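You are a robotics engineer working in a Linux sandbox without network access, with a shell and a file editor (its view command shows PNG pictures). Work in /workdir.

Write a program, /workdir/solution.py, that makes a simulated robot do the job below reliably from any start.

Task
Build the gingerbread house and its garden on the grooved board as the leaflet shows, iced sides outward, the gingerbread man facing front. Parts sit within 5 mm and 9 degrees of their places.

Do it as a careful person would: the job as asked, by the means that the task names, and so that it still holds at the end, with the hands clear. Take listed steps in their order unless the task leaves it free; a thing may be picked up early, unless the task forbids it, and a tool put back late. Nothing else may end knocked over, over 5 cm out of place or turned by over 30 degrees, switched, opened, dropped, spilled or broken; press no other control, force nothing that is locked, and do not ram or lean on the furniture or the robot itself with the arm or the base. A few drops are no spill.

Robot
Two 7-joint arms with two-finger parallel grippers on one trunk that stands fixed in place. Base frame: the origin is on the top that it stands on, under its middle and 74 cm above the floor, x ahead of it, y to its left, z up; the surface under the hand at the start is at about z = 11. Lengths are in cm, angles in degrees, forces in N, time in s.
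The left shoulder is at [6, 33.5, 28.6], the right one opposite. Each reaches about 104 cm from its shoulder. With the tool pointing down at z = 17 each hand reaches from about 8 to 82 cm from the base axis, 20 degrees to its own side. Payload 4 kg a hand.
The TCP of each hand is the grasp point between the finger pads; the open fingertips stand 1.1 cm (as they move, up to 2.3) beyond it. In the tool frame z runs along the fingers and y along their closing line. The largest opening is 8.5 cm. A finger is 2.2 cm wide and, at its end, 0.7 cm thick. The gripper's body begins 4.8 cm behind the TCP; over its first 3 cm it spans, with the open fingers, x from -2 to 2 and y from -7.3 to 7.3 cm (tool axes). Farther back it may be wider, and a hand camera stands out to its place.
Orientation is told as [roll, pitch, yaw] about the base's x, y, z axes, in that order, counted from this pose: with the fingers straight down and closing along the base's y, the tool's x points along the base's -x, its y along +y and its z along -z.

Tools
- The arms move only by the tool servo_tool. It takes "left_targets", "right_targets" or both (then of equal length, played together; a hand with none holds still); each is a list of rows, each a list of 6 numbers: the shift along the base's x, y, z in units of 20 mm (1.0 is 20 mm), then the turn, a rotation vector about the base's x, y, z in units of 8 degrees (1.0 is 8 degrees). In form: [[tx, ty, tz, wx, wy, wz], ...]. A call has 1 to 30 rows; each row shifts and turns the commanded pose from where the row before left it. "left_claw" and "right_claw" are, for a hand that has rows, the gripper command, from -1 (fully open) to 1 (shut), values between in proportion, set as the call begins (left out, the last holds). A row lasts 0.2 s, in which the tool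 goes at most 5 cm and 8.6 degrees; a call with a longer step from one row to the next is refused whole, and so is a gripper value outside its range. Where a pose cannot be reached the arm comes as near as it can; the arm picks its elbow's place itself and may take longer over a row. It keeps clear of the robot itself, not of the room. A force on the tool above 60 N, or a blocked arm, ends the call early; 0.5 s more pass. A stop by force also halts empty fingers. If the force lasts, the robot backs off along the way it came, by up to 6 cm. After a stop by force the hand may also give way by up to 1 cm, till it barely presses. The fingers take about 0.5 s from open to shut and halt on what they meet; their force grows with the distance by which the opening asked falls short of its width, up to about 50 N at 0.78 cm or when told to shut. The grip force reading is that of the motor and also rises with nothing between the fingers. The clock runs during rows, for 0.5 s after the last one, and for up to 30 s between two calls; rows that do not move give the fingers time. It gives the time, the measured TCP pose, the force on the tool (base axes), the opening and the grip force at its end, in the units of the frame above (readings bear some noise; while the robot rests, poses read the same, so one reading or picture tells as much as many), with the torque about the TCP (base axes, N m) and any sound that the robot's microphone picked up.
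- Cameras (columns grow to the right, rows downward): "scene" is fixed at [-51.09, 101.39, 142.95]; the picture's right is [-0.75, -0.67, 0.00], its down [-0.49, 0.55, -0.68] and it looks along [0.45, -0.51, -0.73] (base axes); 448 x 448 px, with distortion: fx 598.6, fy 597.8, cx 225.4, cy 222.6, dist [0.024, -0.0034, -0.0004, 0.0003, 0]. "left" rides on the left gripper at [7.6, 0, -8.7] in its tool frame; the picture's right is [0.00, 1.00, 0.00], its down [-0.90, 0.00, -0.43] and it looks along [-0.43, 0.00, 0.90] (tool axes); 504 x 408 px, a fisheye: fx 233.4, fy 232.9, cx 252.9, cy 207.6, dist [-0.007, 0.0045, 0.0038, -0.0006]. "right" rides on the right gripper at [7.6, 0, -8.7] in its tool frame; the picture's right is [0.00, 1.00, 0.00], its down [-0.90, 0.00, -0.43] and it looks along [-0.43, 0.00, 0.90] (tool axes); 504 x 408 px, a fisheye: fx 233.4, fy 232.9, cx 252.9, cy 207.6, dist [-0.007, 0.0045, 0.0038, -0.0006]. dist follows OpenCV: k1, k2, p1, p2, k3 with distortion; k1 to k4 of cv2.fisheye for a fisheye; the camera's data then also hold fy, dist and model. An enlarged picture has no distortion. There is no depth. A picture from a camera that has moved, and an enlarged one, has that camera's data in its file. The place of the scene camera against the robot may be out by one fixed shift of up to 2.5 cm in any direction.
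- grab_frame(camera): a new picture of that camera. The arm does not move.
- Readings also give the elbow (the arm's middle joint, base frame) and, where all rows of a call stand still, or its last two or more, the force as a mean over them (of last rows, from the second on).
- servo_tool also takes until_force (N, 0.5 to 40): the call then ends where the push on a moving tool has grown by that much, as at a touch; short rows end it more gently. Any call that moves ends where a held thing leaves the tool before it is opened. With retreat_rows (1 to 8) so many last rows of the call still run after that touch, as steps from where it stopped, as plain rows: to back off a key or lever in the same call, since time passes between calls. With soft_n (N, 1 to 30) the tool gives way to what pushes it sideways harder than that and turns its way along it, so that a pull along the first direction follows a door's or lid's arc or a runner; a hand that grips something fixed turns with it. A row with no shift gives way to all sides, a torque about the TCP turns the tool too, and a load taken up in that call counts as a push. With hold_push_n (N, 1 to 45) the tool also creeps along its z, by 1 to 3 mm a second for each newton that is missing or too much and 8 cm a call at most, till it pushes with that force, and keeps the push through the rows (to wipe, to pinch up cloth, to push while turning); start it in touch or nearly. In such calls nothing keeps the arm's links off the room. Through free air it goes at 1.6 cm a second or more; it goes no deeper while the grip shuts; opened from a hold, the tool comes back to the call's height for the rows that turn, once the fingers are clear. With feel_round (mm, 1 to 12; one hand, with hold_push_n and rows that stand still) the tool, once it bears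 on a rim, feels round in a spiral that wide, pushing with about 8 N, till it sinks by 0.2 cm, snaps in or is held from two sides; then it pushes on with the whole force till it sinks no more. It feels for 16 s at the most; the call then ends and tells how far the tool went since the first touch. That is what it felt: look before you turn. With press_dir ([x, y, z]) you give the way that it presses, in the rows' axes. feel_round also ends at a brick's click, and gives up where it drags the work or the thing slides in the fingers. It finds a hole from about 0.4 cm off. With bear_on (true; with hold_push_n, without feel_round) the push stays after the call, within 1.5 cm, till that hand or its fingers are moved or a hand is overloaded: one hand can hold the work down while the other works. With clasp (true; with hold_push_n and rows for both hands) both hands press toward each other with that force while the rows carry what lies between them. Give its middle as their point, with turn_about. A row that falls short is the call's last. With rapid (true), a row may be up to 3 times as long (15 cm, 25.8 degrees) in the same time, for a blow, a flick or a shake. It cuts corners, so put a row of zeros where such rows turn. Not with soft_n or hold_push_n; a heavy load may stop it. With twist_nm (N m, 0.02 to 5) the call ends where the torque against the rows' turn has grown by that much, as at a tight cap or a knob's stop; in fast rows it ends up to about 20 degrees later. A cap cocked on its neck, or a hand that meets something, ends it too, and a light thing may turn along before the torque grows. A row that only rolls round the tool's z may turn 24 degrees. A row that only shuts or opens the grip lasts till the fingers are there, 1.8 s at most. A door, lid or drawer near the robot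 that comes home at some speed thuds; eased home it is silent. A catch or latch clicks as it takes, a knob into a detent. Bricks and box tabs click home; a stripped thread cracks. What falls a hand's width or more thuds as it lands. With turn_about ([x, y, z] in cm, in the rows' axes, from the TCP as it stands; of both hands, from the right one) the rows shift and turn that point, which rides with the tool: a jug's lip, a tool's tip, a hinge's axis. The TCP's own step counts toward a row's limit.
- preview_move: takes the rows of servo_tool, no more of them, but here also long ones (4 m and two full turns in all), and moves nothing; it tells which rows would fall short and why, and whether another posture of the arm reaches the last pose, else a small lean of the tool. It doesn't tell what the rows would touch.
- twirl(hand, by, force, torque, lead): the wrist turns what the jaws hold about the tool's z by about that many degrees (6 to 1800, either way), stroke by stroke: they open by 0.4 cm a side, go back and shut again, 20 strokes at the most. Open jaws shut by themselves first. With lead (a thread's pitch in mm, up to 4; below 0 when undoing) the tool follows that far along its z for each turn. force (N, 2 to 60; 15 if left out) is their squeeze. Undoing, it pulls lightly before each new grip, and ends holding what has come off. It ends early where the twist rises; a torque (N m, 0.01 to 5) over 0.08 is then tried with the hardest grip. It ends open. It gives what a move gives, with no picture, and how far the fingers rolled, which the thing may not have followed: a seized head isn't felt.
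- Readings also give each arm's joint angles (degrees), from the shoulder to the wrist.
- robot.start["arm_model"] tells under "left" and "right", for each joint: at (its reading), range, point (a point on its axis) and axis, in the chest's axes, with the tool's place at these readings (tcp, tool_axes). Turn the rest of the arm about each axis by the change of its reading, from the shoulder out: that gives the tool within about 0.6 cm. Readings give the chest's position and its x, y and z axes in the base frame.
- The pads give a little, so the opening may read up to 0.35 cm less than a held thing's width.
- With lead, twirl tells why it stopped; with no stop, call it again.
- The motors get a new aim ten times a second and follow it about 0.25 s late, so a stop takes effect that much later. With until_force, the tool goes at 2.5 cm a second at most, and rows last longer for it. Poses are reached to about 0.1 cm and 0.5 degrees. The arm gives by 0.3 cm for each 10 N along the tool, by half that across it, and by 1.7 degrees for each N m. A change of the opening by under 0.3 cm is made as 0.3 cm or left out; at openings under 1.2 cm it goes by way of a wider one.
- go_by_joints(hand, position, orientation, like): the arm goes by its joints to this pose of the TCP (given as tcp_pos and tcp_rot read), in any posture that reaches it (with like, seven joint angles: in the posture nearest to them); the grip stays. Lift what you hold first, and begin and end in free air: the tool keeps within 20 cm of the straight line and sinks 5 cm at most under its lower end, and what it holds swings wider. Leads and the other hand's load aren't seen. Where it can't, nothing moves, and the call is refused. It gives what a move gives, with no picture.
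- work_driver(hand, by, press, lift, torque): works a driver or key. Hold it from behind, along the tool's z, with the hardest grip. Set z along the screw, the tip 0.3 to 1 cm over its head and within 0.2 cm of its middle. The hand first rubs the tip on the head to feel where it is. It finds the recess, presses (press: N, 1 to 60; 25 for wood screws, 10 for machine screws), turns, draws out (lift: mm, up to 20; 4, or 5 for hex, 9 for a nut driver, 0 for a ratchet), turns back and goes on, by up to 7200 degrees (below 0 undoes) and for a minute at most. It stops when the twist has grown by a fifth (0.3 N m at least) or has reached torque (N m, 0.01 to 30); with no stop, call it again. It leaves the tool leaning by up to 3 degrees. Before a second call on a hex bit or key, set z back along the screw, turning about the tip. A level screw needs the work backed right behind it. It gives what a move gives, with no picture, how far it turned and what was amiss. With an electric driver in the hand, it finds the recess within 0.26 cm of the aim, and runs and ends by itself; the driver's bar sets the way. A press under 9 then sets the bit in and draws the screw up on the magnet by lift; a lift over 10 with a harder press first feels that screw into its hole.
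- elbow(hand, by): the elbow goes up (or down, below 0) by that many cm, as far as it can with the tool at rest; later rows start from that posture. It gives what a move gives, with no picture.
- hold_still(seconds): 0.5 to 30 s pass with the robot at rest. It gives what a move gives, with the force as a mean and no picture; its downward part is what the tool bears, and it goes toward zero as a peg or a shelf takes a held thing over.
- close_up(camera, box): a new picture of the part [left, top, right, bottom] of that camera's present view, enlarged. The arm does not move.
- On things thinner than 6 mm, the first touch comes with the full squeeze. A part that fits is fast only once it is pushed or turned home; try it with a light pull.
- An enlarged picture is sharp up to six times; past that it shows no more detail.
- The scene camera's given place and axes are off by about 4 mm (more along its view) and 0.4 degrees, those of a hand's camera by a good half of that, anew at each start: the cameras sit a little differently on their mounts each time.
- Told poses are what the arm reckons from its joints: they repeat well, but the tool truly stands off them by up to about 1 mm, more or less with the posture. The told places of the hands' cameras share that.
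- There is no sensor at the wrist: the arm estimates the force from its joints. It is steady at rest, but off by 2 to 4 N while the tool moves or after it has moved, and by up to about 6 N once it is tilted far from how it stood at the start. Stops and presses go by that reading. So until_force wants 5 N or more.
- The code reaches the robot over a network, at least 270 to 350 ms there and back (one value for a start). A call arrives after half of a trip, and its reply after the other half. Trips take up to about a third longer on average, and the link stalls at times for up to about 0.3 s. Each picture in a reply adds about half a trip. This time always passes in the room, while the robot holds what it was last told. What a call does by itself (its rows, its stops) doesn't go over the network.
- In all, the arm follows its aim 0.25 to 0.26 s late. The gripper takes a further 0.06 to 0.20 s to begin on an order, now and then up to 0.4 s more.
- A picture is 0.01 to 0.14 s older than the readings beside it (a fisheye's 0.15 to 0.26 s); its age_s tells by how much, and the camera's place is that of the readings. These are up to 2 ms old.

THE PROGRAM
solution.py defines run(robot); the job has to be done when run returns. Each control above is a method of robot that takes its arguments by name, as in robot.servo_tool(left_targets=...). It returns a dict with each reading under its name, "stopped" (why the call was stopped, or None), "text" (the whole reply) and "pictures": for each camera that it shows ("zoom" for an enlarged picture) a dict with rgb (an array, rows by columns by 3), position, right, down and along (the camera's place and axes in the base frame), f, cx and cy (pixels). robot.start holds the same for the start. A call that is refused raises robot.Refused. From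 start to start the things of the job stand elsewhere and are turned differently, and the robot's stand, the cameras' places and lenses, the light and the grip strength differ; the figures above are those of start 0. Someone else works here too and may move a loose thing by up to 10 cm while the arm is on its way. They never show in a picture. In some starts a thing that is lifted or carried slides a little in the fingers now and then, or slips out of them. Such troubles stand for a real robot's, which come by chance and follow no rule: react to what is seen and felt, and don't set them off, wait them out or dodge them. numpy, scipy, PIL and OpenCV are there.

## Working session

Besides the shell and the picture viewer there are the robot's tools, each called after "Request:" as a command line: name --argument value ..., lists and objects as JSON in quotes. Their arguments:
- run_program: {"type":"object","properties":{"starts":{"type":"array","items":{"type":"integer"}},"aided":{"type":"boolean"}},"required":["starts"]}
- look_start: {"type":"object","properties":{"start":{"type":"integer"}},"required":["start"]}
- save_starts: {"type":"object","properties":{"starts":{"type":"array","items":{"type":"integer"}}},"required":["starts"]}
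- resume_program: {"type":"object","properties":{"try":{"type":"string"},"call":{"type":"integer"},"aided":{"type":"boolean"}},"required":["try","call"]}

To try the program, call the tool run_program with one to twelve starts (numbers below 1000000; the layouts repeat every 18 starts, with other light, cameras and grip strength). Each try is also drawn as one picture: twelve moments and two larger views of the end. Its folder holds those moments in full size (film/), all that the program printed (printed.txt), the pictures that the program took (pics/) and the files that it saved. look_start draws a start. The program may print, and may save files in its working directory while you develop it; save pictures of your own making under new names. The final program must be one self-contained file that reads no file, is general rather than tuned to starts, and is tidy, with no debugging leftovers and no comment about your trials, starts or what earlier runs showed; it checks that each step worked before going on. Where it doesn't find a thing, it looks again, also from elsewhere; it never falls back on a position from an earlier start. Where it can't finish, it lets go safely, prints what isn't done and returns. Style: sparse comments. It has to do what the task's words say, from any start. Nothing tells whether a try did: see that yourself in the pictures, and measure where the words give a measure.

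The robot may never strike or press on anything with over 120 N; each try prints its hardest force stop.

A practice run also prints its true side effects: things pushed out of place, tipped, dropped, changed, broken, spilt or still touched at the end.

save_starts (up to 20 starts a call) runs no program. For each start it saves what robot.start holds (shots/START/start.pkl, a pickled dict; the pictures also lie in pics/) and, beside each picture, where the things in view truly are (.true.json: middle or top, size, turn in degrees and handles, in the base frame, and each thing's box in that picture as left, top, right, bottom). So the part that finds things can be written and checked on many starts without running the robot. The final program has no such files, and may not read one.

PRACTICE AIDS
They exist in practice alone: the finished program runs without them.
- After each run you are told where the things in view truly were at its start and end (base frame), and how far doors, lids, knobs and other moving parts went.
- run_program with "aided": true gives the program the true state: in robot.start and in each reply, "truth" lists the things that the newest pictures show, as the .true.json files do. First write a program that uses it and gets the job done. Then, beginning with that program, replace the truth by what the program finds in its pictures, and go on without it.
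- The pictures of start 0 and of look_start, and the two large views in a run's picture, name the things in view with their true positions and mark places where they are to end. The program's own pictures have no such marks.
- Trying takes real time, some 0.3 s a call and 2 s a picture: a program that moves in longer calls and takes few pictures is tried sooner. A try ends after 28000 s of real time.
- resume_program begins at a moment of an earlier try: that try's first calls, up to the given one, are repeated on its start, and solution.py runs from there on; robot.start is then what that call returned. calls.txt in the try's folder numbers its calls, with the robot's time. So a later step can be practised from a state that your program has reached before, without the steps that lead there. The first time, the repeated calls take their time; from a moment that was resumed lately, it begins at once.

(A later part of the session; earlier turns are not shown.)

```bash
cd /workdir; cat src/m4* src/m5*
```

```text
# ---------------------------------------------------------------- scene

ON_BOTH_RACKS = [("wall", 3.2, -5.0), ("lower tree", -4.6, -10.0), ("upper tree", 4.6, -10.0), ("fence", 4.0, -15.0)]
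ON_RACK = {"left": [("doorway gable", 0.0, 0.0), ("door", -6.8, -5.0)] + ON_BOTH_RACKS,
           "right": [("plain gable", 0.0, 0.0), ("man", -6.2, -5.0)] + ON_BOTH_RACKS}
LOOSE = {"roof": 2, "chimney": 1, "post": 2}
LEAST_CONTRAST = {"roof": 0.14, "chimney": 0.2, "post": 0.14}
LEAST_SHARE = {"roof": 0.7, "chimney": 0.65, "post": 0.3}
STANDING = [1.0, 1.0, 0.03, 0.1, 0.1, 4.0]


class Part:
    """home is the table, a hand's name for the rack on that side, or the board; place is set once it is built in."""

    def __init__(self, kind, pose, home="table"):
        self.kind, self.shape, self.pose, self.home = kind, SHAPES[kind], pose, home
        self.place = None


class Scene:
    """What stands where on the table."""

    def __init__(self, arms):
        self.robot = [(MAST, np.eye(4))] + [(COLUMN, shift(*arm.points[0, :2])) for arm in arms.values()]
        self.board, self.leaflet, self.racks, self.parts = None, None, {}, []

    def part_solids(self, *without):
        return [(part.shape, part.pose) for part in self.parts if part not in without]

    def solids(self, *without):
        middle = shift(*self.table().reshape(2, 2).mean(1))
        fixed = [(BOARD, self.board), (LEAFLET, self.leaflet), (SURROUNDINGS, middle)]
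        return self.robot + fixed + [(RACK, pose) for pose in self.racks.values()] + self.part_solids(*without)

    def table(self):
        x, y = np.mean([pose[:2, 3] for pose in self.racks.values()], axis=0)
        return np.array([x - 49.0, x + 31.0, y - 61.7, y + 61.7])

    def waiting(self, kind):
        return [part for part in self.parts if part.kind == kind and part.place is None]

    def missing(self, kind):
        return LOOSE.get(kind, 0) - sum(part.kind == kind for part in self.parts)

    def find_fixtures(self, views):
        """Finds the board and the racks roughly; tells whether they were all seen."""
        (contrast, board), = search(BOARD, views, (10, 55, -30, 35), np.arange(-116.0, -63.0, 2.0))
        self.board = level(fit(BOARD, board, views, STANDING, [0.8, 0.5, 0.3]).pose)
        contrasts = [contrast]
        for hand in HANDS:
            x, y = self.board[:2, 3] + [10.0, SIDE[hand] * 30.0]
            (contrast, self.racks[hand]), = search(
                TOPS["rack"], views, (x - 12, x + 12, y - 10, y + 10), np.arange(-96.0, -83.0, 3.0))
            contrasts.append(contrast)
        return min(contrasts) > 0.1

    def measure_fixtures(self, views):
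        self.parts = [Part(kind, self.racks[hand] @ shift(-SIDE[hand] * outward, back, 0.4), hand)
                      for hand in HANDS for kind, outward, back in ON_RACK[hand]]
        for hand in HANDS:
            self.measure_rack(hand, views, STANDING, [1.0, 0.6, 0.4, 0.3])
        x0, x1, y0, y1 = self.table()
        for view in views:
            view.hide([(BOARD, self.board), *((RACK, pose) for pose in self.racks.values()), *self.part_solids()])
        region = (x1 - 30, x1 - 12, (y0 + y1) / 2 - 12, (y0 + y1) / 2 + 12)
        (_, self.leaflet), = search(TOPS["leaflet"], views, region, np.arange(-105.0, -74.0, 1.0))

    def measure_rack(self, hand, views, doubt, reaches):
        seen = fit(RACK, self.racks[hand], [view.hide(self.part_solids()) for view in views], doubt, reaches)
        if seen.found > 30 and seen.share > 0.5:
            change = level(seen.pose) @ inverse(self.racks[hand])
            self.racks[hand] = level(seen.pose)
            for part in self.parts:
                if part.home == hand:
                    part.pose = change @ part.pose

    def find_loose(self, kind, views, region, count):
        """Adds up to so many parts of that kind that stand in the region."""
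        top, shape = TOPS[kind], TOPS[kind] if kind == "chimney" else SHAPES[kind]
        alike = [solid for solid in self.solids() if kind != "post" or solid[0] not in (BOARD, RACK, MAST)]
        for view in views:
            view.hide(alike, 1)
        yaws = np.arange(0.0, 180.0, {"roof": 6.0, "chimney": 15.0, "post": 180.0}[kind])
        found = []
        for contrast, pose in search(top, views, region, yaws, count + 3):
            if contrast > LEAST_CONTRAST[kind] and len(found) < count:
                seen = fit(shape, pose, views, STANDING, [0.7, 0.4, 0.25])
                if seen.found >= 12 and seen.share > LEAST_SHARE[kind]:
                    found.append(Part(kind, level(seen.pose)))
        self.parts += found
        return found

    def find_on_board(self, part, views):
        """The fit of a part that has been let go on the board, where its foot is hidden."""
        floor = TOP + 0.2 - part.pose[2, 3] if part.pose[2, 3] < TOP else -1.0
        return fit(part.shape, part.pose, views, [0.3, 0.3, 0.3, 3.0, 3.0, 3.0], [0.8, 0.5, 0.3, 0.15],
                   shift(*part.shape.middle), floor=floor)

    def find_again(self, part, view, near):
        """Measures a part's pose anew from above it or from near by; tells whether it was seen."""
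        if part.home == "table":
            self.parts.remove(part)
            found = self.find_loose(part.kind, [view], np.repeat(part.pose[:2, 3], 2) + [-12, 12, -12, 12], 1)
            if found:
                self.parts.remove(found[0])
                part.pose = min((found[0].pose @ turn("z", yaw) for yaw in (0, 180)),
                                key=lambda pose: part.shape.miss(pose, part.pose))
            self.parts.append(part)
            return bool(found)
        if part.home in HANDS and not near:
            self.measure_rack(part.home, [view], [0.3, 0.3, 0.03, 0.1, 0.1, 1.0], [0.5, 0.3, 0.2])
            return True
        view.hide(self.part_solids(part))
        seen = self.find_on_board(part, [view]) if part.home == "board" else fit(
            part.shape, part.pose, [view], [0.15, 0.2, 0.03, 0.3, 0.1, 0.4], [0.45, 0.3, 0.15], floor=1.4)
        report("sighted", part, view, seen)
        if seen.share > 0.4:
            part.pose = seen.pose
        return seen.share > 0.2 or seen.expected < 15


# ---------------------------------------------------------------- planning

Grasp = namedtuple("Grasp", "pose width ask wide play cost")
Place = namedtuple("Place", "poses hovers probes lowering")
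Route = namedtuple("Route", "poses over trail")
Plan = namedtuple("Plan", "hand part grasp place target")

FACE_GRIPS = {
    "wall": [(0.0, 6.4, 0.0), (1.2, 6.4, 1.0), (3.0, 6.4, 3.0)],
    "plain gable": [(0.0, 10.7, 0.0)],
    "doorway gable": [(0.0, 10.7, 0.0)],
    "door": [(0.0, 4.0, 0.0), (0.0, 4.5, 0.3), (0.4, 4.6, 0.8)],
    "lower tree": [(0.0, 6.6, 0.0), (0.0, 7.1, 0.3)],
    "upper tree": [(0.0, 8.15, 0.0)],
    "fence": [(0.0, 3.1, 0.0), (0.0, 3.5, 0.3), (1.44, 3.4, 1.0), (2.6, 3.4, 2.0)],
}


@cache
def grasps(kind):
    """Ways to hold a part: the tool's pose in the part's frame, the openings, and how the part can shift."""
    found = []

    def add(x, z, beyond, yaws, leans, width, pinch, tilts, cost=0.0):
        play = np.array([0.4, 0.08, 0.4, tilts[0], 4.0, tilts[1]])
        for yaw, lean in itertools.product(yaws, {sign * lean for lean in leans for sign in (-1, 1)}):
            pose = hand_at((x, 0.0, z), yaw, lean) @ shift(z=beyond + drawn_back(width) - TIP)
            found.append(Grasp(pose, width, width - pinch, min(width + 1.3, WIDEST), play, cost + (lean / 22) ** 2))

    for offset, z, cost in FACE_GRIPS.get(kind, []):
        for x in {-offset, offset}:
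            add(x, z, 1.35, (0, 180), (0, 8, 15, 22, 30, 45, 60), THICK, 0.08, (0.15, 0.15), cost)
    if kind == "fence":
        add(0.0, 2.9, 0.7, (90, 270), (0, 15, 30, 45), 7.2, 0.1, (0.5, 1.0), 6.0)
    elif kind == "man":
        add(0.0, 6.1, 0.6, (90, 270), (0, 15, 30), 2.0, 0.1, (1.5, 0.5))
    elif kind == "post":
        add(0.0, 5.1, 0.85, range(0, 360, 30), (0, 15, 30, 45), 1.68, 0.13, (3.0, 3.0))
    elif kind == "chimney":
        add(0.0, 3.9, 1.1, (0, 180), (0, 15, 30, 45), 2.8, 0.09, (1.5, 0.5))
        add(0.0, 3.9, 1.1, (90, 270), (0, 15, 30, 45), 4.0, 0.09, (1.5, 0.5), 0.5)
    elif kind == "roof":
        for yaw, (lean, beyond) in itertools.product(range(0, 360, 15), ((0, 0.58), (12, 0.45), (20, 0.33), (27, 0.24))):
            add(0.0, 1.55, beyond, [yaw], [lean], 2.12, 0.16, (2.0, 3.0), abs(np.cos(np.radians(yaw))))
    return found


def groove(u, v, yaws, ahead=0.0):
    """A place that a part is lowered into from a hover. Offsets from it are in the board's axes.

    The first probe ends in free air and the others just past a rim that could stop the part.
    """
    rim = TOP - SEAT
    return Place([shift(u, v, SEAT) @ turn("z", yaw) for yaw in yaws], [(0.0, -ahead, rim + 0.65)],
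                 [(0.0, -ahead, rim + 0.25), (0.0, -ahead, rim - 0.4)], [(0.0, -ahead, 0.1)])


def wall_groove(side):
    """A wall goes in clear of the back gable and then slides up to it."""
    place = groove(side * 5.15, 4.5, [side * 90], 0.35)
    return place._replace(lowering=place.lowering + [(0.0, 0.1, 0.1)])


def front_groove():
    """The front gable comes down ahead of the walls, so that it does not land on them."""
    place = groove(0.0, -1.14, [0])
    return place._replace(hovers=groove(0.0, 0.0, [], 0.35).hovers + place.hovers)


def crossing(side):
    poses = [shift(side * 10.6, -4.8, SEAT + 1.3) @ turn("z", yaw) for yaw in (-90, 90)]
    return Place(poses, [(0.0, 0.0, 7.0)], [(0.0, 0.0, z) for z in (3.9, 3.15, 2.4)], [(0.0, 0.0, 0.15)])


def slope(side):
    pose = shift(side * 3.49, 4.5, SEAT + 9.62) @ turn("y", side * 39.85)
    up, out = -side * pose[:3, 0], pose[:3, 2]
    return Place([pose, pose @ turn("z", 180)], [0.5 * up + 1.2 * out], [], [0.45 * up + 0.05 * out, 0.05 * up])


PLACES = {
    "plain gable": [groove(0.0, 10.14, [180])],
    "wall": [wall_groove(-1), wall_groove(1)],
    "doorway gable": [front_groove()],
    "door": [groove(-2.2, -3.39, [-90, 90])],
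    "roof": [slope(-1), slope(1)],
    "chimney": [Place([shift(0.0, 7.5, SEAT + 12.0) @ turn("z", yaw) for yaw in (0, 180)],
                      [(0.0, 0.0, 1.05)], [], [(0.0, 0.0, 0.1)])],
    "lower tree": [groove(side * 10.6, -4.8, [0, 180]) for side in (-1, 1)],
    "upper tree": [crossing(-1), crossing(1)],
    "man": [groove(4.2, -6.0, [0])],
    "fence": [groove(side * 8.5, -10.8, [0, 180]) for side in (-1, 1)],
    "post": [groove(side * 2.7, -10.8, range(0, 360, 30)) for side in (-1, 1)],
}


def backed(tool):
    return tool @ shift(z=-4.5)


def raised(tool):
    return shift(z=2.5) @ tool


def let_go(grasp):
    return round(min(grasp.width + 0.9, WIDEST), 1)


def hand_with(opening, part=None, held=None):
    """The solids of a hand and of the part that it holds, in the tool frame."""
    return [(gripper(opening), np.eye(4))] + ([(part.shape, held)] if part else [])


def room(keys, bodies, solids, enough=0.1):
    """The least clearance of the bodies on their way through the keys; less than enough ends the check."""
    least = 2.0
    for tool, (shape, pose) in itertools.product(keys[:1] + (paced(keys, 0.3) if keys[1:] else []), bodies):
        least = min(least, carry(tool @ pose, shape.corners)[:, 2].min(), clearance(shape, tool @ pose, solids))
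        if least < enough:
            break
    return least


class Planner:
    """Chooses hand, grasp and place for a part, and finds clear routes for the hands."""

    def __init__(self, arms, scene):
        self.arms, self.scene = arms, scene

    def station(self):
        """Where a held part is shown to the other hand's camera."""
        return carry(self.scene.board, (0.0, -6.5, 22.5))

    def shown(self, part, held):
        tool = hand_at((0.0, 0.0, 0.0), 180)
        return shift(*(self.station() - carry(tool @ held, part.shape.middle))) @ tool

    def lookouts(self, hand):
        """Poses from which the hand's camera overlooks its side of the table."""
        side, rack = SIDE[hand], self.scene.racks[hand][:3, 3]
        return [hand_at(rack + [-7.0, side * 2.0, 32.0], side * 90), hand_at(rack + [-7.0, 0.0, 30.0], side * 270, 12),
                hand_at((42.0, side * 19.0, 38.0), 180), hand_at((40.0, side * 40.0, 32.0), 180 + side * 30, 15),
                hand_at((28.0, side * 12.0, 32.0), side * 40, 15)]

    def rests(self, hand):
        """Where the free hand can watch from, best first, and then where it only keeps out of the way."""
        station, side, poses = self.station(), SIDE[hand], []
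        best = np.degrees(np.arccos(np.clip((28.0 - station[0]) / 29.0, 0.0, 0.5)))
        for bearing, distance, height in ((best, 29, 13.5), (best, 38, 18), (40, 34, 24), (best + 20, 36, 20)):
            tool = hand_at((0.0, 0.0, 0.0), side * bearing + 180, 35 - (height - 13.5))
            eye = station + carry(turn("z", side * bearing), (distance, 0.0, height))
            poses.append(shift(*(eye - (tool @ MOUNT)[:3, 3])) @ tool)
        for bearing, distance in ((15, 36), (45, 28), (75, 26), (110, 26)):
            place = carry(shift(*self.arms[hand].shoulder) @ turn("z", side * bearing), (distance, 0.0, 14.0))
            poses.append(hand_at(place, side * bearing + 180))
        return [tool for tool in poses
                if self.strain(hand, tool) < np.inf and room([tool], hand_with(WIDEST), self.scene.solids()) > 1.5]

    def rest_beside(self, hand, trail):
        """The best pose for the other hand while this one runs through the postures, or None."""
        other = OTHER[hand]
        return next((tool for tool in self.rests(other)
                     if self.apart({hand: trail, other: [self.arms[other].posture(tool)]})), None)

    def apart(self, trails):
        """Whether the arms keep clear of each other as they run through their postures together."""
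        for step in range(max(map(len, trails.values()))):
            left, right = (self.arms[hand].balls(trails[hand][:step + 1][-1]) for hand in HANDS)
            if (np.linalg.norm(left[:, None] - right, axis=2) - BALL_RADII - BALL_RADII[:, None]).min() < 1.5:
                return False
        return True

    def links_clear(self, hand, trail):
        """Whether the arm stays over the table and off the mast."""
        y0, y1 = self.scene.table()[2:]
        x, y, _ = np.concatenate([self.arms[hand].balls(joints)[4:-1] for joints in trail[::2]]).T
        return y0 + 5.0 < y.min() and y.max() < y1 + 10.0 and np.hypot(x, y).min() > 9.0

    def strain(self, hand, tool):
        """A cost for the posture that reaches a pose; infinite if none does."""
        arm = self.arms[hand]
        joints = arm.posture(tool)
        slack = arm.slack(joints)
        if slack < 3.0 or abs(joints[0]) > 135.0:
            return np.inf
        return max(0.0, 15.0 - slack) / 8 + max(0.0, 60.0 - joints[3]) / 15 + (abs(joints[6]) + abs(joints[4])) / 200

    def escapes(self, hand, tool, bodies, solids, ceiling):
        """Poses above the ceiling that lie in a clear straight line from the tool's."""
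        rise = ceiling - min(carry(tool @ pose, shape.corners)[:, 2].min() for shape, pose in bodies)
        if rise <= 0.0:
            return [tool]
        margin = min(0.8, room([tool], bodies, solids, -np.inf) - 0.1)
        ways = [(0.0, 0.0), *[tool[:2, 2] / tool[2, 2]] * int(-0.99 < tool[2, 2] < -0.45),
                *circle(0.6, corners=8), *circle(1.3, corners=8)]
        ends = (shift(x * rise, y * rise, rise) @ tool for x, y in ways)
        return list(itertools.islice((end for end in ends if self.strain(hand, end) < np.inf
                                      and room([tool, end], bodies, solids, margin) >= margin), 3))

    def route(self, hand, joints, lead, goals, bodies, without=None):
        """A way through the lead poses, over the top of things and down through the goals, or None.

        Route.over counts the poses before the way down. The part given as without isn't in the way.
        """
        arm, solids = self.arms[hand], self.scene.solids(without)
        lead = [arm.forward(joints)[0], *lead]
        opening, closing = (paced(keys, 0.35) if keys[1:] else [] for keys in (lead, goals))
        tops = [carry(part.pose, part.shape.corners)[:, 2].max() for part in self.scene.parts if part.place]
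        for ceiling in (max([13.0, *tops]) + 2.0, 22.0, 29.0):
            firsts, lasts = (self.escapes(hand, tool, bodies, solids, ceiling) for tool in (lead[-1], goals[0]))
            for first in firsts * bool(lasts):
                rise = arm.follow(joints, opening + paced([lead[-1], first]))
                for last in lasts * bool(rise):
                    sweep = arm.sweep(rise[-1], last)
                    poses = opening + paced([lead[-1], first, *sweep])
                    descent = paced([last, goals[0]], 0.8) * (last is not goals[0]) + closing
                    trail = arm.follow(joints, poses + descent)
                    if trail and self.links_clear(hand, trail) and all(
                            room([tool], bodies, solids) > 0.7 for tool in paced([first, *sweep])):
                        return Route(poses + descent, len(poses), trail)
        return None

    def hover(self, plan, offset, held):
        """The tool's pose that holds the part at an offset from its place."""
        return shift(*self.scene.board[:3, :3] @ offset) @ plan.target @ inverse(held)

    def way_down(self, plan, held):
        keys = [self.hover(plan, offset, held) for offset in plan.place.hovers + plan.place.lowering]
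        return [raised(keys[0]), *keys]

    def vacancies(self, kind):
        return [place for place in PLACES[kind] if all(part.place is not place for part in self.scene.parts)]

    def options(self, kind):
        """Plans for a part of that kind that the arms reach, with their costs."""
        places = self.vacancies(kind)
        for hand, grasp in itertools.product(HANDS, grasps(kind)):
            def cost(pose):
                across = SIDE[hand] * carry(inverse(self.scene.board), pose[:3, 3])[0]
                return np.clip(across / 5, 0.0, 3.0) + self.strain(hand, pose @ grasp.pose)

            picks = [(cost(part.pose), part) for part in self.scene.waiting(kind)]
            puts = [(cost(self.scene.board @ pose) + (kind != "post") * 0.3 * rank, place, self.scene.board @ pose)
                    for place in places for rank, pose in enumerate(place.poses)]
            for (first, part), (second, place, target) in itertools.product(picks, puts):
                if first + second < np.inf:
                    yield grasp.cost + first + second, Plan(hand, part, grasp, place, target)

    def pick_room(self, plan):
        tool, solids = plan.part.pose @ plan.grasp.pose, self.scene.solids(plan.part)
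        return min(room([tool, backed(tool)], hand_with(plan.grasp.wide), solids),
                   room([tool, raised(tool)], hand_with(plan.grasp.width), solids))

    def put_room(self, plan):
        keys, solids = self.way_down(plan, inverse(plan.grasp.pose)), self.scene.solids(plan.part)
        return min(room([keys[-1], backed(keys[-1])], hand_with(let_go(plan.grasp)), solids),
                   room(keys[::-1], hand_with(plan.grasp.width), solids))

    def in_sight(self, plan):
        """Whether the hand's camera has a free view of the part at its place."""
        eye = (plan.target @ plan.grasp.pose @ MOUNT)[:3, 3]
        ray = np.linspace(eye, carry(plan.target, plan.part.shape.middle), 50)[:-8]
        return all(shape.gap(carry(inverse(pose), ray)) > 0.0 for shape, pose in self.scene.part_solids(plan.part))

    def fetching(self, plan, joints, lead=()):
        """The routes to the part and on to the station, and the other hand's pose meanwhile; or None."""
        hand, part, grasp = plan[:3]
        tool, held = part.pose @ grasp.pose, inverse(grasp.pose)
        there = self.route(hand, joints, lead, [backed(tool), tool], hand_with(grasp.wide), part)
        back = there and self.route(hand, there.trail[-1], [raised(tool)], [self.shown(part, held)],
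                                    hand_with(grasp.width, part, held), part)
        rest = self.rest_beside(hand, there.trail[there.over:] + back.trail) if back else None
        return None if rest is None else (there, back, rest)

    def bringing(self, plan, joints, held):
        """The route from the station to the place and the other hand's pose meanwhile; or None."""
        hand, part, grasp = plan[:3]
        keys = self.way_down(plan, held)
        route = self.route(hand, joints, [], keys[:2], hand_with(grasp.width, part, held), part)
        onward = route and self.arms[hand].follow(route.trail[-1], paced([*keys[1:], backed(keys[-1])]))
        rest = self.rest_beside(hand, route.trail + onward) if onward else None
        return None if rest is None else (route, rest)

    def plan(self, kind, joints):
        """The easiest plan with room to spare, else with less; None if there is none."""
        options, known = sorted(self.options(kind), key=lambda option: option[0]), {}

        def once(key, work, *arguments):
            if (work, key) not in known:
                known[work, key] = work(*arguments)
            return known[work, key]

        for margin, surcharge in ((0.5, 2.5), (0.3, 5.0), (0.12, 9.0), (0.12, np.inf)):
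            for cost, plan in options:
                hand, pick, put = plan.hand, (id(plan.part), id(plan.grasp)), (id(plan.target), id(plan.grasp))
                if cost > options[0][0] + surcharge:
                    break
                if surcharge < np.inf and not once(put, self.in_sight, plan):
                    continue
                if once(pick, self.pick_room, plan) >= margin and once(put, self.put_room, plan) >= margin:
                    fetch = once((hand, pick), self.fetching, plan, joints[hand])
                    if fetch and once((hand, put), self.bringing, plan, fetch[1].trail[-1], inverse(plan.grasp.pose)):
                        return plan, fetch
        return None
```

```bash
cd /workdir; cat src/m6*
```

```text
# ---------------------------------------------------------------- the job

def report(*words):
    pass


class Builder:
    """plan is that of the part in the fingers, if there is one, and held is that part's pose in the tool frame."""

    def __init__(self, robot):
        self.rig = Rig(robot)
        self.scene = Scene(self.rig.arms)
        self.planner = Planner(self.rig.arms, self.scene)
        self.errors = {}
        self.plan = self.held = self.origin = None

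    # ---- moving

    def move(self, hand, keys, pace, opening=None, **options):
        rig = self.rig
        rig.move({hand: paced([rig.aims[hand], *keys], pace)}, {} if opening is None else {hand: opening}, **options)
        self.check(hand, keys[-1])

    def check(self, hand, goal):
        if self.rig.stopped or not self.rig.at(hand, goal):
            raise Trouble(self.rig.stopped or "the hand fell short")

    def travel(self, hand, route, rest, openings=None):
        """Takes a hand along its route and the other one to its rest, together where there is room."""
        rig, other, routes = self.rig, OTHER[hand], {hand: route}
        if not rig.at(other, rest):
            routes[other] = self.planner.route(other, rig.joints[other], [], [rest], hand_with(WIDEST))
            if routes[other] is None:
                raise Trouble("no way for the free hand")
        standing = {each: [rig.joints[each]] for each in HANDS}
        trails = standing | {each: routes[each].trail for each in routes}
        for turns in ([HANDS], [[other], [hand]], [[hand], [other]]):
            stages, steps = [], dict(standing)
            for movers in turns:
                stages.append(steps | {each: trails[each] for each in movers})
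                steps = {each: trail[-1:] for each, trail in stages[-1].items()}
            if all(map(self.planner.apart, stages)):
                break
        else:
            raise Trouble("the arms are in each other's way")
        for movers in turns:
            paths = {each: routes[each].poses for each in movers if each in routes and routes[each].poses}
            if paths:
                rig.move(paths, {each: gap for each, gap in (openings or {}).items() if each in paths}, rest=1)
                self.check(hand, paths[hand][-1] if hand in paths else rig.tools[hand])

    def go(self, hand, goals, bodies, without=None, openings=None):
        route = self.planner.route(hand, self.rig.joints[hand], [], goals, bodies, without)
        rest = self.planner.rest_beside(hand, route.trail) if route else None
        if rest is None:
            raise Trouble("no clear way")
        self.travel(hand, route, rest, openings)

    def get_ready(self):
        """Brings both hands in over the table, from wherever they start."""
        rig, paths = self.rig, {}
        for hand, arm in rig.arms.items():
            joints, keys = rig.joints[hand].copy(), [rig.tools[hand]]
            x, y = keys[0][:2, 3] - arm.shoulder[:2]
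            outward = SIDE[hand] * np.degrees(np.arctan2(y, x))
            if outward > 25.0:
                for index, by in [(1, -np.clip(joints[1], -10.0, 10.0))] * 4 + [(0, outward - 15.0)] * 4:
                    joints[index] += by / 4
                    keys.append(arm.forward(joints)[0])
            paths[hand] = paced(keys + [lifted(keys[-1], 38.0)], 0.6)
        rig.move(paths)
        for hand in sorted(HANDS, key=lambda each: SIDE[each] * rig.tools[each][1, 3]):
            rig.jump(hand, hand_at((42.0, SIDE[hand] * 19.0, 38.0), 180))

    # ---- looking

    def survey(self):
        rig, scene = self.rig, self.scene
        views = {hand: [rig.look(hand)] for hand in HANDS}
        if not scene.find_fixtures([views[hand][0] for hand in HANDS]):
            raise Trouble("the board and the racks are not in view")
        for index in range(2):
            rig.move({hand: paced([rig.aims[hand], *arm.sweep(rig.joints[hand], self.planner.lookouts(hand)[index])])
                      for hand, arm in rig.arms.items()}, rest=1)
            for hand in HANDS:
                views[hand].append(rig.look(hand))
        rig.mounts, scene.board = calibrate(views, scene.board)
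        for hand in HANDS:
            for view in views[hand]:
                view.pose = view.tool @ rig.mounts[hand]
        views = views["left"] + views["right"]
        scene.measure_fixtures(views)
        for kind, count in LOOSE.items():
            scene.find_loose(kind, views, scene.table() + [1, -1, 1, -1], count)

    def look_for(self, kind):
        """Searches the table from one lookout after another for the missing parts of that kind."""
        scene, views = self.scene, []
        lookouts = zip(*([(hand, tool) for tool in self.planner.lookouts(hand)] for hand in HANDS))
        for hand, tool in itertools.chain(*lookouts):
            with suppress(Trouble):
                self.go(hand, [tool], hand_with(WIDEST), openings={hand: WIDEST})
            views += [self.rig.look(each) for each in HANDS]
            scene.find_loose(kind, views, scene.table() + [1, -1, 1, -1], scene.missing(kind))
            report("look_for", kind, scene.missing(kind))
            if not scene.missing(kind):
                return

    def register(self, hand, view):
        """Measures the error of the hand's told pose against the board."""
        view.hide(self.scene.robot + self.scene.part_solids())
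        seen = fit(BOARD, self.scene.board, [view], [0.15, 0.15, 0.15, 0.25, 0.25, 0.25], [0.5, 0.3, 0.15])
        error = self.scene.board @ inverse(seen.pose) if seen.found > 40 and seen.share > 0.5 else np.eye(4)
        self.errors[hand] = (view.tool, error)
        report("register", hand, view, seen)

    def watch(self, hand, part):
        """Both cameras' views of a part by a hand, and that hand's true pose."""
        rig, scene, other = self.rig, self.scene, OTHER[hand]
        own = rig.look(hand)
        if self.plan:
            part.pose = own.tool @ self.held
        self.register(hand, own)
        if other not in self.errors or not rig.at(other, self.errors[other][0]):
            self.register(other, rig.look(other, carry(scene.board, BOARD.corners)))
        margin = np.concatenate([1.2 * np.eye(3), -1.2 * np.eye(3)])
        side = rig.look(other, (carry(part.pose, part.shape.corners)[:, None] + margin).reshape(-1, 3))
        for each, view in ((hand, own), (other, side)):
            view.pose = self.errors[each][1] @ view.pose
            view.hide(scene.part_solids(part))
        return [own, side], self.errors[hand][1] @ own.tool

    # ---- picking

    def fetch(self, kind):
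        """Picks up a part of that kind."""
        rig, scene = self.rig, self.scene
        if not scene.waiting(kind):
            self.look_for(kind)
        chosen = self.planner.plan(kind, rig.joints)
        if chosen is None:
            raise Trouble("no way to reach it" if scene.waiting(kind) else "it is nowhere to be seen")
        plan, (there, _, rest) = chosen
        hand, part, grasp = plan[:3]
        planned = part.pose
        report("plan", plan)
        above = Route(there.poses[:there.over], there.over, there.trail[:there.over + 1])
        self.travel(hand, above, rest, {hand: 0.0, OTHER[hand]: WIDEST})
        scene.find_again(part, rig.look(hand), near=False)
        report("again", part, planned)
        if part.shape.miss(part.pose, planned) > 1.0:
            raise Trouble("it has been moved")
        self.move(hand, [backed(part.pose @ grasp.pose)], 0.8, grasp.wide, rest=1)
        before = part.pose
        if not scene.find_again(part, rig.look(hand), near=True):
            scene.parts.remove(part)
            raise Trouble("it is gone")
        report("near", part, before)
        if part.shape.miss(part.pose, planned) > 1.2:
            raise Trouble("it has been moved")
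        tool = part.pose @ grasp.pose
        try:
            self.move(hand, [backed(tool), tool], 0.3)
            self.grip(hand, grasp)
        except Trouble:
            self.withdraw(hand, grasp.wide)
            raise
        self.plan, self.held, self.origin = plan, inverse(grasp.pose), part.pose
        self.move(hand, [raised(tool)], 0.25)

    def grip(self, hand, grasp):
        """Closes the fingers just enough to hold a biscuit without crushing it."""
        rig = self.rig
        for less in (0.0, 0.02, 0.05, 0.09):
            rig.move({}, {hand: grasp.ask - less}, rest=2)
            report("grip", hand, grasp)
            if rig.stopped or rig.opening[hand] > grasp.width + 0.15:
                rig.move({hand: []}, rest=3)
                report("grip", hand, grasp)
            if rig.squeeze[hand] > 1.6:
                return
            rig.move({}, {hand: grasp.wide}, rest=1)
        raise Trouble("nothing between the fingers")

    def withdraw(self, hand, opening):
        rig = self.rig
        rig.move({}, {hand: opening}, rest=2)
        rig.move({hand: paced([rig.aims[hand], backed(rig.aims[hand])], 0.3)})

    def show(self):
        """Brings the part before the other hand's camera and measures how it lies in the fingers."""
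        rig, planner = self.rig, self.planner
        hand, part, grasp = self.plan[:3]
        self.go(hand, [planner.shown(part, self.held)], hand_with(grasp.width, part, self.held), part)
        standing = [rig.joints[hand]]
        self.travel(hand, Route([], 0, standing), planner.rest_beside(hand, standing))
        views, tool = self.watch(hand, part)
        prior, fits = tool @ inverse(grasp.pose), []
        for swing in (0, -12, 12, -25, 25):
            fits.append(fit(part.shape, tool @ turn("y", swing) @ self.held, views, grasp.play * [1, 1, 1, 1, 3, 1],
                            [0.9, 0.6, 0.35, 0.2, 0.12], grasp.pose, prior))
            if fits[-1].share > 0.7:
                break
        seen = max(fits, key=lambda each: each.found)
        report("inspect", self.plan, views, seen, prior)
        if seen.share < 0.35:
            raise Trouble("it is not seen in the fingers")
        self.held = inverse(tool) @ seen.pose

    # ---- placing

    def steer(self, offsets, pace):
        """Takes the part through offsets from its place, by the last measure of the hand's error."""
        hand = self.plan.hand
        keys = [inverse(self.errors[hand][1]) @ self.planner.hover(self.plan, offset, self.held) for offset in offsets]
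        self.rig.move({hand: paced([self.rig.aims[hand], *keys], pace)})
        report("steer", self.plan, keys[-1], self.held)
        self.check(hand, keys[-1])

    def as_held(self, sighting, floor=-1.0):
        """The part's fit in a sighting, free to have shifted in the fingers."""
        (views, tool), grasp = sighting, self.plan.grasp
        return fit(self.plan.part.shape, tool @ self.held, views, grasp.play, [0.6, 0.35, 0.2, 0.12], grasp.pose,
                   floor=floor)

    def take_aim(self):
        """Measures the hovering part against the board."""
        hand, part, grasp = self.plan[:3]
        views, tool = sighting = self.watch(hand, part)
        seen = fit(part.shape, tool @ self.held, views, np.minimum(grasp.play, [0.12, 0.08, 0.12, 0.5, 0.3, 0.5]),
                   [0.4, 0.25, 0.15, 0.1], frame(grasp.pose[:3, :3], part.shape.middle))
        loose = self.as_held(sighting)
        report("hover", self.plan, views, seen, tool @ self.held, loose)
        if max(loose.found, 0.3 * seen.expected) > 1.3 * seen.found + 8:
            raise Trouble("it has shifted in the fingers")
        self.held = inverse(tool) @ seen.pose
        return sighting

    def insert(self):
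        """Lowers the part by steps, and feels and looks whether a rim has stopped it."""
        rig, (hand, part, grasp, place, _) = self.rig, self.plan
        sighting = self.take_aim()
        for offset in place.hovers[1:]:
            self.steer([offset], 0.1)
            sighting = self.take_aim()
        self.steer(place.hovers[-1:] + place.probes[:1], 0.15)
        free, before = rig.force[hand][2], inverse(sighting[1]) @ self.as_held(sighting, 0.8).pose
        for offset in place.probes[1:]:
            self.steer([offset], 0.05)
            sighting = self.watch(hand, part)
            seen = self.as_held(sighting, 0.8)
            slide = inverse(before) @ inverse(sighting[1]) @ seen.pose
            rise = (carry(slide, part.shape.marks) - part.shape.marks)[:, 2].max()
            report("probe", self.plan, sighting[0], seen, sighting[1] @ before, rise, rig.force[hand][2] - free)
            if rise > 0.2 or rig.force[hand][2] - free > 2.5:
                raise Trouble("it does not go in")
        bodies, solids = hand_with(let_go(grasp)), self.scene.solids(part)
        for short in np.outer([0.0, 0.2, 0.4, 0.6], [0.0, 0.0, 1.0]):
            if room([self.planner.hover(self.plan, place.lowering[-1] + short, self.held)], bodies, solids) > 0.1:
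                break
        self.steer(place.lowering + short, 0.08)

    def place(self):
        rig, planner, plan = self.rig, self.planner, self.plan
        hand, part = plan[:2]
        self.show()
        way = planner.bringing(plan, rig.joints[hand], self.held)
        if way is None:
            raise Trouble("no way to its place")
        self.travel(hand, *way)
        try:
            self.insert()
        except Trouble:
            top = planner.way_down(plan, self.held)[0][2, 3]
            rig.move({hand: paced([rig.aims[hand], lifted(rig.aims[hand], top)], 0.2)})
            raise
        self.withdraw(hand, let_go(plan.grasp))
        self.plan, part.pose, part.home = None, plan.target, "board"
        self.confirm(plan)

    def confirm(self, plan):
        """Checks that the part has stayed at its place; if not, it waits there to be taken again."""
        part = plan.part
        views, _ = self.watch(plan.hand, part)
        seen = self.scene.find_on_board(part, views)
        report("released", plan, views, seen, plan.target)
        middle = shift(*part.shape.middle)
        step = stride(plan.target @ middle, seen.pose @ middle)
        if seen.share < 0.3 and seen.expected > 20:
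            self.scene.parts.remove(part)
            raise Trouble("it has fallen")
        if np.linalg.norm(step[:3]) > 0.55 or np.degrees(np.linalg.norm(step[3:])) > 8.0:
            part.pose = seen.pose
            raise Trouble("it does not sit at its place")
        part.place = plan.place

    # ---- the whole

    def recover(self):
        """Takes stock after a setback."""
        if self.plan and self.rig.squeeze[self.plan.hand] < 0.8:
            self.plan.part.pose, self.plan = self.origin, None

    def build(self):
        for kind in PLACES:
            setbacks = 0
            while self.planner.vacancies(kind):
                try:
                    if self.plan is None:
                        self.fetch(kind)
                    self.place()
                except Trouble as trouble:
                    report("trouble", trouble)
                    setbacks += 1
                    self.recover()
                    if setbacks > 8:
                        raise Trouble(f"{kind}: {trouble}") from trouble


def run(robot):
    builder = Builder(robot)
    try:
        builder.get_ready()
        builder.survey()
        builder.build()
    except Trouble as trouble:
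        print("Not finished:", trouble)
```

```bash
cd /workdir; cat dev/replay.py dev/f.sh dev/u6.py dev/u7.py dev/core.py dev/v3.py; ls runs; ls runs/013* | head -20
```

```text
import core
from core import *
import json,os
exec(compile(open('/workdir/dev/wrap.py').read(),'wrap','exec'),core.__dict__)
def rundir(run): return glob.glob(f'/workdir/runs/{run}' if '_' in run and run[0].isdigit() and 'start' in run else f'/workdir/runs/{run}*')[0]
class Stop(Exception): pass
class Replay:
    replay=True
    class Refused(Exception): pass
    def __init__(s,run,until=10**9):
        s.dir=rundir(run); d=pickle.load(open(s.dir+'/log.pkl','rb')); s.log,s.snaps,s.start=d['log'],d['snaps'],d['start']; s.i=0; s.until=until
        files=sorted(f for f in os.listdir(s.dir+'/pics') if f.endswith('png') and not f.startswith('000')); files.sort(key=lambda f:int(f.split('_')[0]))
        s.files={}; k=0
        for i,(n,_,r) in enumerate(s.log):
            if n in('grab_frame','close_up') and 'refused' not in r: s.files[i]=files[k]; k+=1
        for c,p in s.start['pictures'].items(): p['rgb']=cv2.imread(f'{s.dir}/pics/000_{c}.png')[...,::-1]
    def reply(s,i):
        r=dict(s.log[i][2])
        if i in s.files: r['pictures']={c:dict(p,rgb=cv2.imread(f'{s.dir}/pics/{s.files[i]}')[...,::-1]) for c,p in r['pictures'].items()}
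        return r
    def __getattr__(s,name):
        def call(**k):
            if s.i>=min(len(s.log),s.until): raise core._Done()
            if s.log[s.i][0]!=name: print('diverged at',s.i,name,s.log[s.i][0]); raise core._Done()
            s.i+=1; r=s.reply(s.i-1)
            if 'refused' in r: raise s.Refused(r['refused'])
            return r
        return call
def play(run,hook=None,until=10**9):
    core._log.clear(); core._notes.clear(); core.HOOK=hook; core.run(Replay(run,until)); return list(core._notes)
if __name__=='__main__':
    # replay.py run tags calls_from calls_to
    run,tags=sys.argv[1],sys.argv[2].split(','); lo,hi=int(sys.argv[3]),int(sys.argv[4]); ims=[]; names=[]
    def hook(tag,*a):
        if tag in tags and len(core._log)>=lo:
            if tag=='register': items=[(a[1],BOARD,a[2].pose)]
            else: items=[(v,a[0].part.shape,a[2].pose) for v in a[1]]
            for v,sh,pose in items:
                im=overlay(v,[(sh,pose)],2); px=v.project(carry(pose,sh.corners))*2; c=(px.min(0)+px.max(0))/2; h=min(np.ptp(px,axis=0).max()/2+25,400)
                im=cv2.getRectSubPix(im,(int(2*h),int(2*h)),tuple(map(float,c))); ims.append(cv2.resize(im,(480,480),interpolation=cv2.INTER_AREA)); names.append(f'{len(core._log)} {tag}')
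    n=play(run,hook,hi)
    if len(sys.argv)>5: print('\n'.join(x for x in n if int(x.split()[0])>=lo))
    if ims: save('dev/a.png',mont(ims,4,names))
f () 
{ 
    sed -E 's/ sd\([^)]*\)//; s/-0\.00/0.00/g; s/([ (-])0\.([0-9])/\1.\2/g; s/ j\(.*//' | cut -d' ' -f1,3- | cut -c1-130
}
from core import *
S=pickle.load(open('dev/scenes.pkl','rb'))
def make(st):
    start=pickle.load(open(f'shots/{st}/start.pkl','rb')); arms={h:Arm(h,start) for h in HANDS}
    sc=Scene(arms); d=S[st]; sc.board,sc.leaflet,sc.racks=d['board'],d['leaflet'],d['racks']; sc.parts=[Part(k,p,h or 'table') for k,p,h in d['parts']]
    return arms,sc,Planner(arms,sc)
def home(arms,pl): return {h:arms[h].toward(arms[h].posture(pl.rests(h)[0]),pl.rests(h)[0]) for h in HANDS}
def idx(pl,h,t): return [np.allclose(t,r) for r in pl.rests(h)].index(True)
if __name__=='__main__':
  for st in (eval(sys.argv[1]) if len(sys.argv)>1 else range(18)):
    arms,sc,pl=make(st); q=home(arms,pl); out=[]; T=time.time(); rows=0
    for kind,places in PLACES.items():
        for _ in places:
            t=time.time(); r=pl.plan(kind,q); mark=''
            if r is None: q=home(arms,pl); r=pl.plan(kind,q); mark='J'
            if r is None: out.append(f'{kind}:FAIL'); continue
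            p,(there,back,rest)=r; h=p.hand; o=OTHER[h]; g=p.grasp; held=inverse(g.pose); rm=min(pl.pick_room(p),pl.put_room(p))
            route,rest2=pl.bringing(p,back.trail[-1],held); keys=pl.way_down(p,held)
            q[h]=arms[h].follow(route.trail[-1],paced([*keys[1:],backed(keys[-1])]))[-1]; rows+=len(there.poses+back.poses+route.poses)
            for goal in (rest,pl.rest_beside(h,back.trail[-1:]),rest2):
                r=pl.route(o,q[o],[],[goal],hand_with(8.5))
                if r is None: mark+='?'
                else: q[o]=r.trail[-1]
            p.part.pose,p.part.place,p.part.home=p.target,p.place,'board'
            lean=np.degrees(np.arccos(-g.pose[2,2])); i,j=idx(pl,o,rest),idx(pl,o,rest2)
            out.append(f"{kind[:2]}{h[0].upper()}{mark}"+(f"{lean:.0f}" if lean>1 else '')+('e' if g.width==7.2 else '')+(f'r{i}{j}' if i or j else '')+(f'm{rm:.2f}' if rm<.3 else '')+(f"[{time.time()-t:.0f}s]" if time.time()-t>3.5 else '')+(f"x{(g.pose@shift(z=1))[0,3]:.1f}" if abs((g.pose@shift(z=1))[0,3])>.3 and g.width==THICK else '')+('' if pl.in_sight(p) else 'B'))
    print(st,' '.join(out),rows,f'{time.time()-T:.0f}s',flush=True)
# why does planning fail: u7.py start kind side(l/r/any: which waiting part) 
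from u6 import *
def stage(st,kind):
    arms,sc,pl=make(st)
    for k,places in PLACES.items():
        if k==kind: return arms,sc,pl
        for place in places:
            t=sc.board@place.poses[0]; p=min(sc.waiting(k),key=lambda p:np.linalg.norm(p.pose[:3,3]-t[:3,3])); p.pose,p.place,p.home=t,place,'board'
def name(s):
    for n,v in list(globals().items()):
        if v is s and n.isupper(): return n
    return next((k for k,v in SHAPES.items() if v is s),'?')
def worst(keys,bodies,solids): return min((room(keys,bodies,[s],-9),name(s[0])) for s in solids)
def gname(g):
    p=g.pose@shift(z=1); return f"x{p[0,3]:.1f},{p[2,3]:.1f} y{heading(g.pose@DOWN):.0f} l{np.degrees(np.arctan2(-g.pose[2,0],-g.pose[2,2])):.0f}"
if __name__=='__main__':
    st,kind,which=int(sys.argv[1]),sys.argv[2],int(sys.argv[3]); lim=float(sys.argv[4]) if len(sys.argv)>4 else 0; N=int(sys.argv[5]) if len(sys.argv)>5 else 14
    arms,sc,pl=stage(st,kind); q=home(arms,pl); part=sc.waiting(kind)[which]
    opts=sorted(pl.options(kind),key=lambda o:o[0]); print(kind,part.pose[:2,3],'board',sc.board[:2,3])
    for hand in HANDS:
        rows=[]
        for g in sorted(grasps(kind),key=lambda g:g.cost):
            tool=part.pose@g.pose
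            if pl.strain(hand,tool)==np.inf: continue
            pr=min(worst([tool,backed(tool)],hand_with(g.wide),sc.solids(part)),worst([tool,raised(tool)],hand_with(g.width),sc.solids(part)))
            if pr[0]<lim: continue
            ps=[p for _,p in opts if p.part is part and p.grasp is g and p.hand==hand]
            pu=[pl.put_room(p) for p in ps]; ok=''
            if pr[0]>.12:
                f=pl.fetching(Plan(hand,part,g,None,None),q[hand])
                ok='fX' if not f else ' '.join((('L' if carry(inverse(sc.board),p.target[:3,3])[0]<0 else 'R')+('ok' if pl.bringing(p,f[1].trail[-1],inverse(g.pose)) else 'bX')) for p,u in list(zip(ps,pu))[:4] if u>.12)
            rows.append(f"[{gname(g)} {pr[0]:.1f}{pr[1][:3] if pr[0]<.5 else ''} p{max(pu,default=-9):.1f} {ok}]")
            if len(rows)>=N: break
        print(' ',hand,' '.join(rows))
import glob,pickle,sys,time
for f in sorted(glob.glob('/workdir/src/m*.py')): exec(compile(open(f).read(),f,'exec'))
np.set_printoptions(precision=3,suppress=True,linewidth=170)
sys.path.insert(0,'/workdir/dev')
from lg import mont,save
def load(run): return pickle.load(open(f'/workdir/runs/{run}/log.pkl','rb'))
def overlay(view,items,z=2,crop=None):
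    im=cv2.resize(np.clip(view.rgb*255,0,255).astype(np.uint8),None,fx=z,fy=z,interpolation=cv2.INTER_CUBIC)
    hid=cv2.resize(view.hidden,None,fx=z,fy=z,interpolation=cv2.INTER_NEAREST)>0
    im[hid]=(im[hid]*0.7+np.array([50,0,70])).astype(np.uint8)
    for shape,pose in items:
        P,px,n=visible_outline(view,shape,pose)
        if not len(P): continue
        o,c=edge_offsets(view.layer(shape.colour),px,n,3)
        for p,oo,cc in zip(px,o,c):
            cv2.circle(im,tuple(np.round(((p+.5)*z-.5)*8).astype(int)),8 if z>1 else 4,(0,0,255) if abs(oo)<1.5 and cc>.07 else (255,0,255),-1,shift=3)
    return im
from replay import *
run,lo,hi=sys.argv[1],int(sys.argv[2]),int(sys.argv[3]); R=Replay(run); ims=[];names=[]
for i in range(lo-1,min(hi,len(R.log))):
    n,k,r=R.log[i]; r=R.reply(i)
    if r.get('pictures'):
        for c,p in r['pictures'].items(): ims.append(cv2.resize(np.ascontiguousarray(p['rgb']),None,fx=400/p['rgb'].shape[1],fy=400/p['rgb'].shape[1],interpolation=cv2.INTER_AREA)); names.append(f"{i+1} {k['camera']}")
    else: print(i+1,n,{a:(len(b) if 'targets' in a else b) for a,b in k.items()},[(h[0],r[h+'_tcp_pos'],r[h+'_wrist_force'],r[h+'_opening'],r[h+'_gripper_force']) for h in HANDS if h+'_targets' in k],r['stopped'],[l for l in r['text'].split('\n') if 'sound' in l or 'hear' in l])
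if ims: save('dev/a.png',mont(ims,4,names))
002_start1
003_start11
004_start11
005_start11
006_start11
007_start0
007_start1
007_start14
007_start15
007_start6
007_start7
008_start11
008_start12
008_start17
008_start5
009_start11
009_start17
010_start0
010_start1
010_start10
010_start11
010_start2
010_start3
010_start4
010_start5
010_start6
010_start7
010_start8
010_start9
011_start12
011_start13
011_start14
011_start15
011_start16
011_start17
012_start0
012_start11
012_start3
013_start0
013_start10
013_start11
013_start16
013_start2
013_start3
013_start5
013_start8
runs/013_start0:
calls.txt
film
film.png
log.pkl
notes.txt
pics
printed.txt
solution.py

runs/013_start10:
calls.txt
film
film.png
log.pkl
notes.txt
pics
printed.txt
solution.py
```

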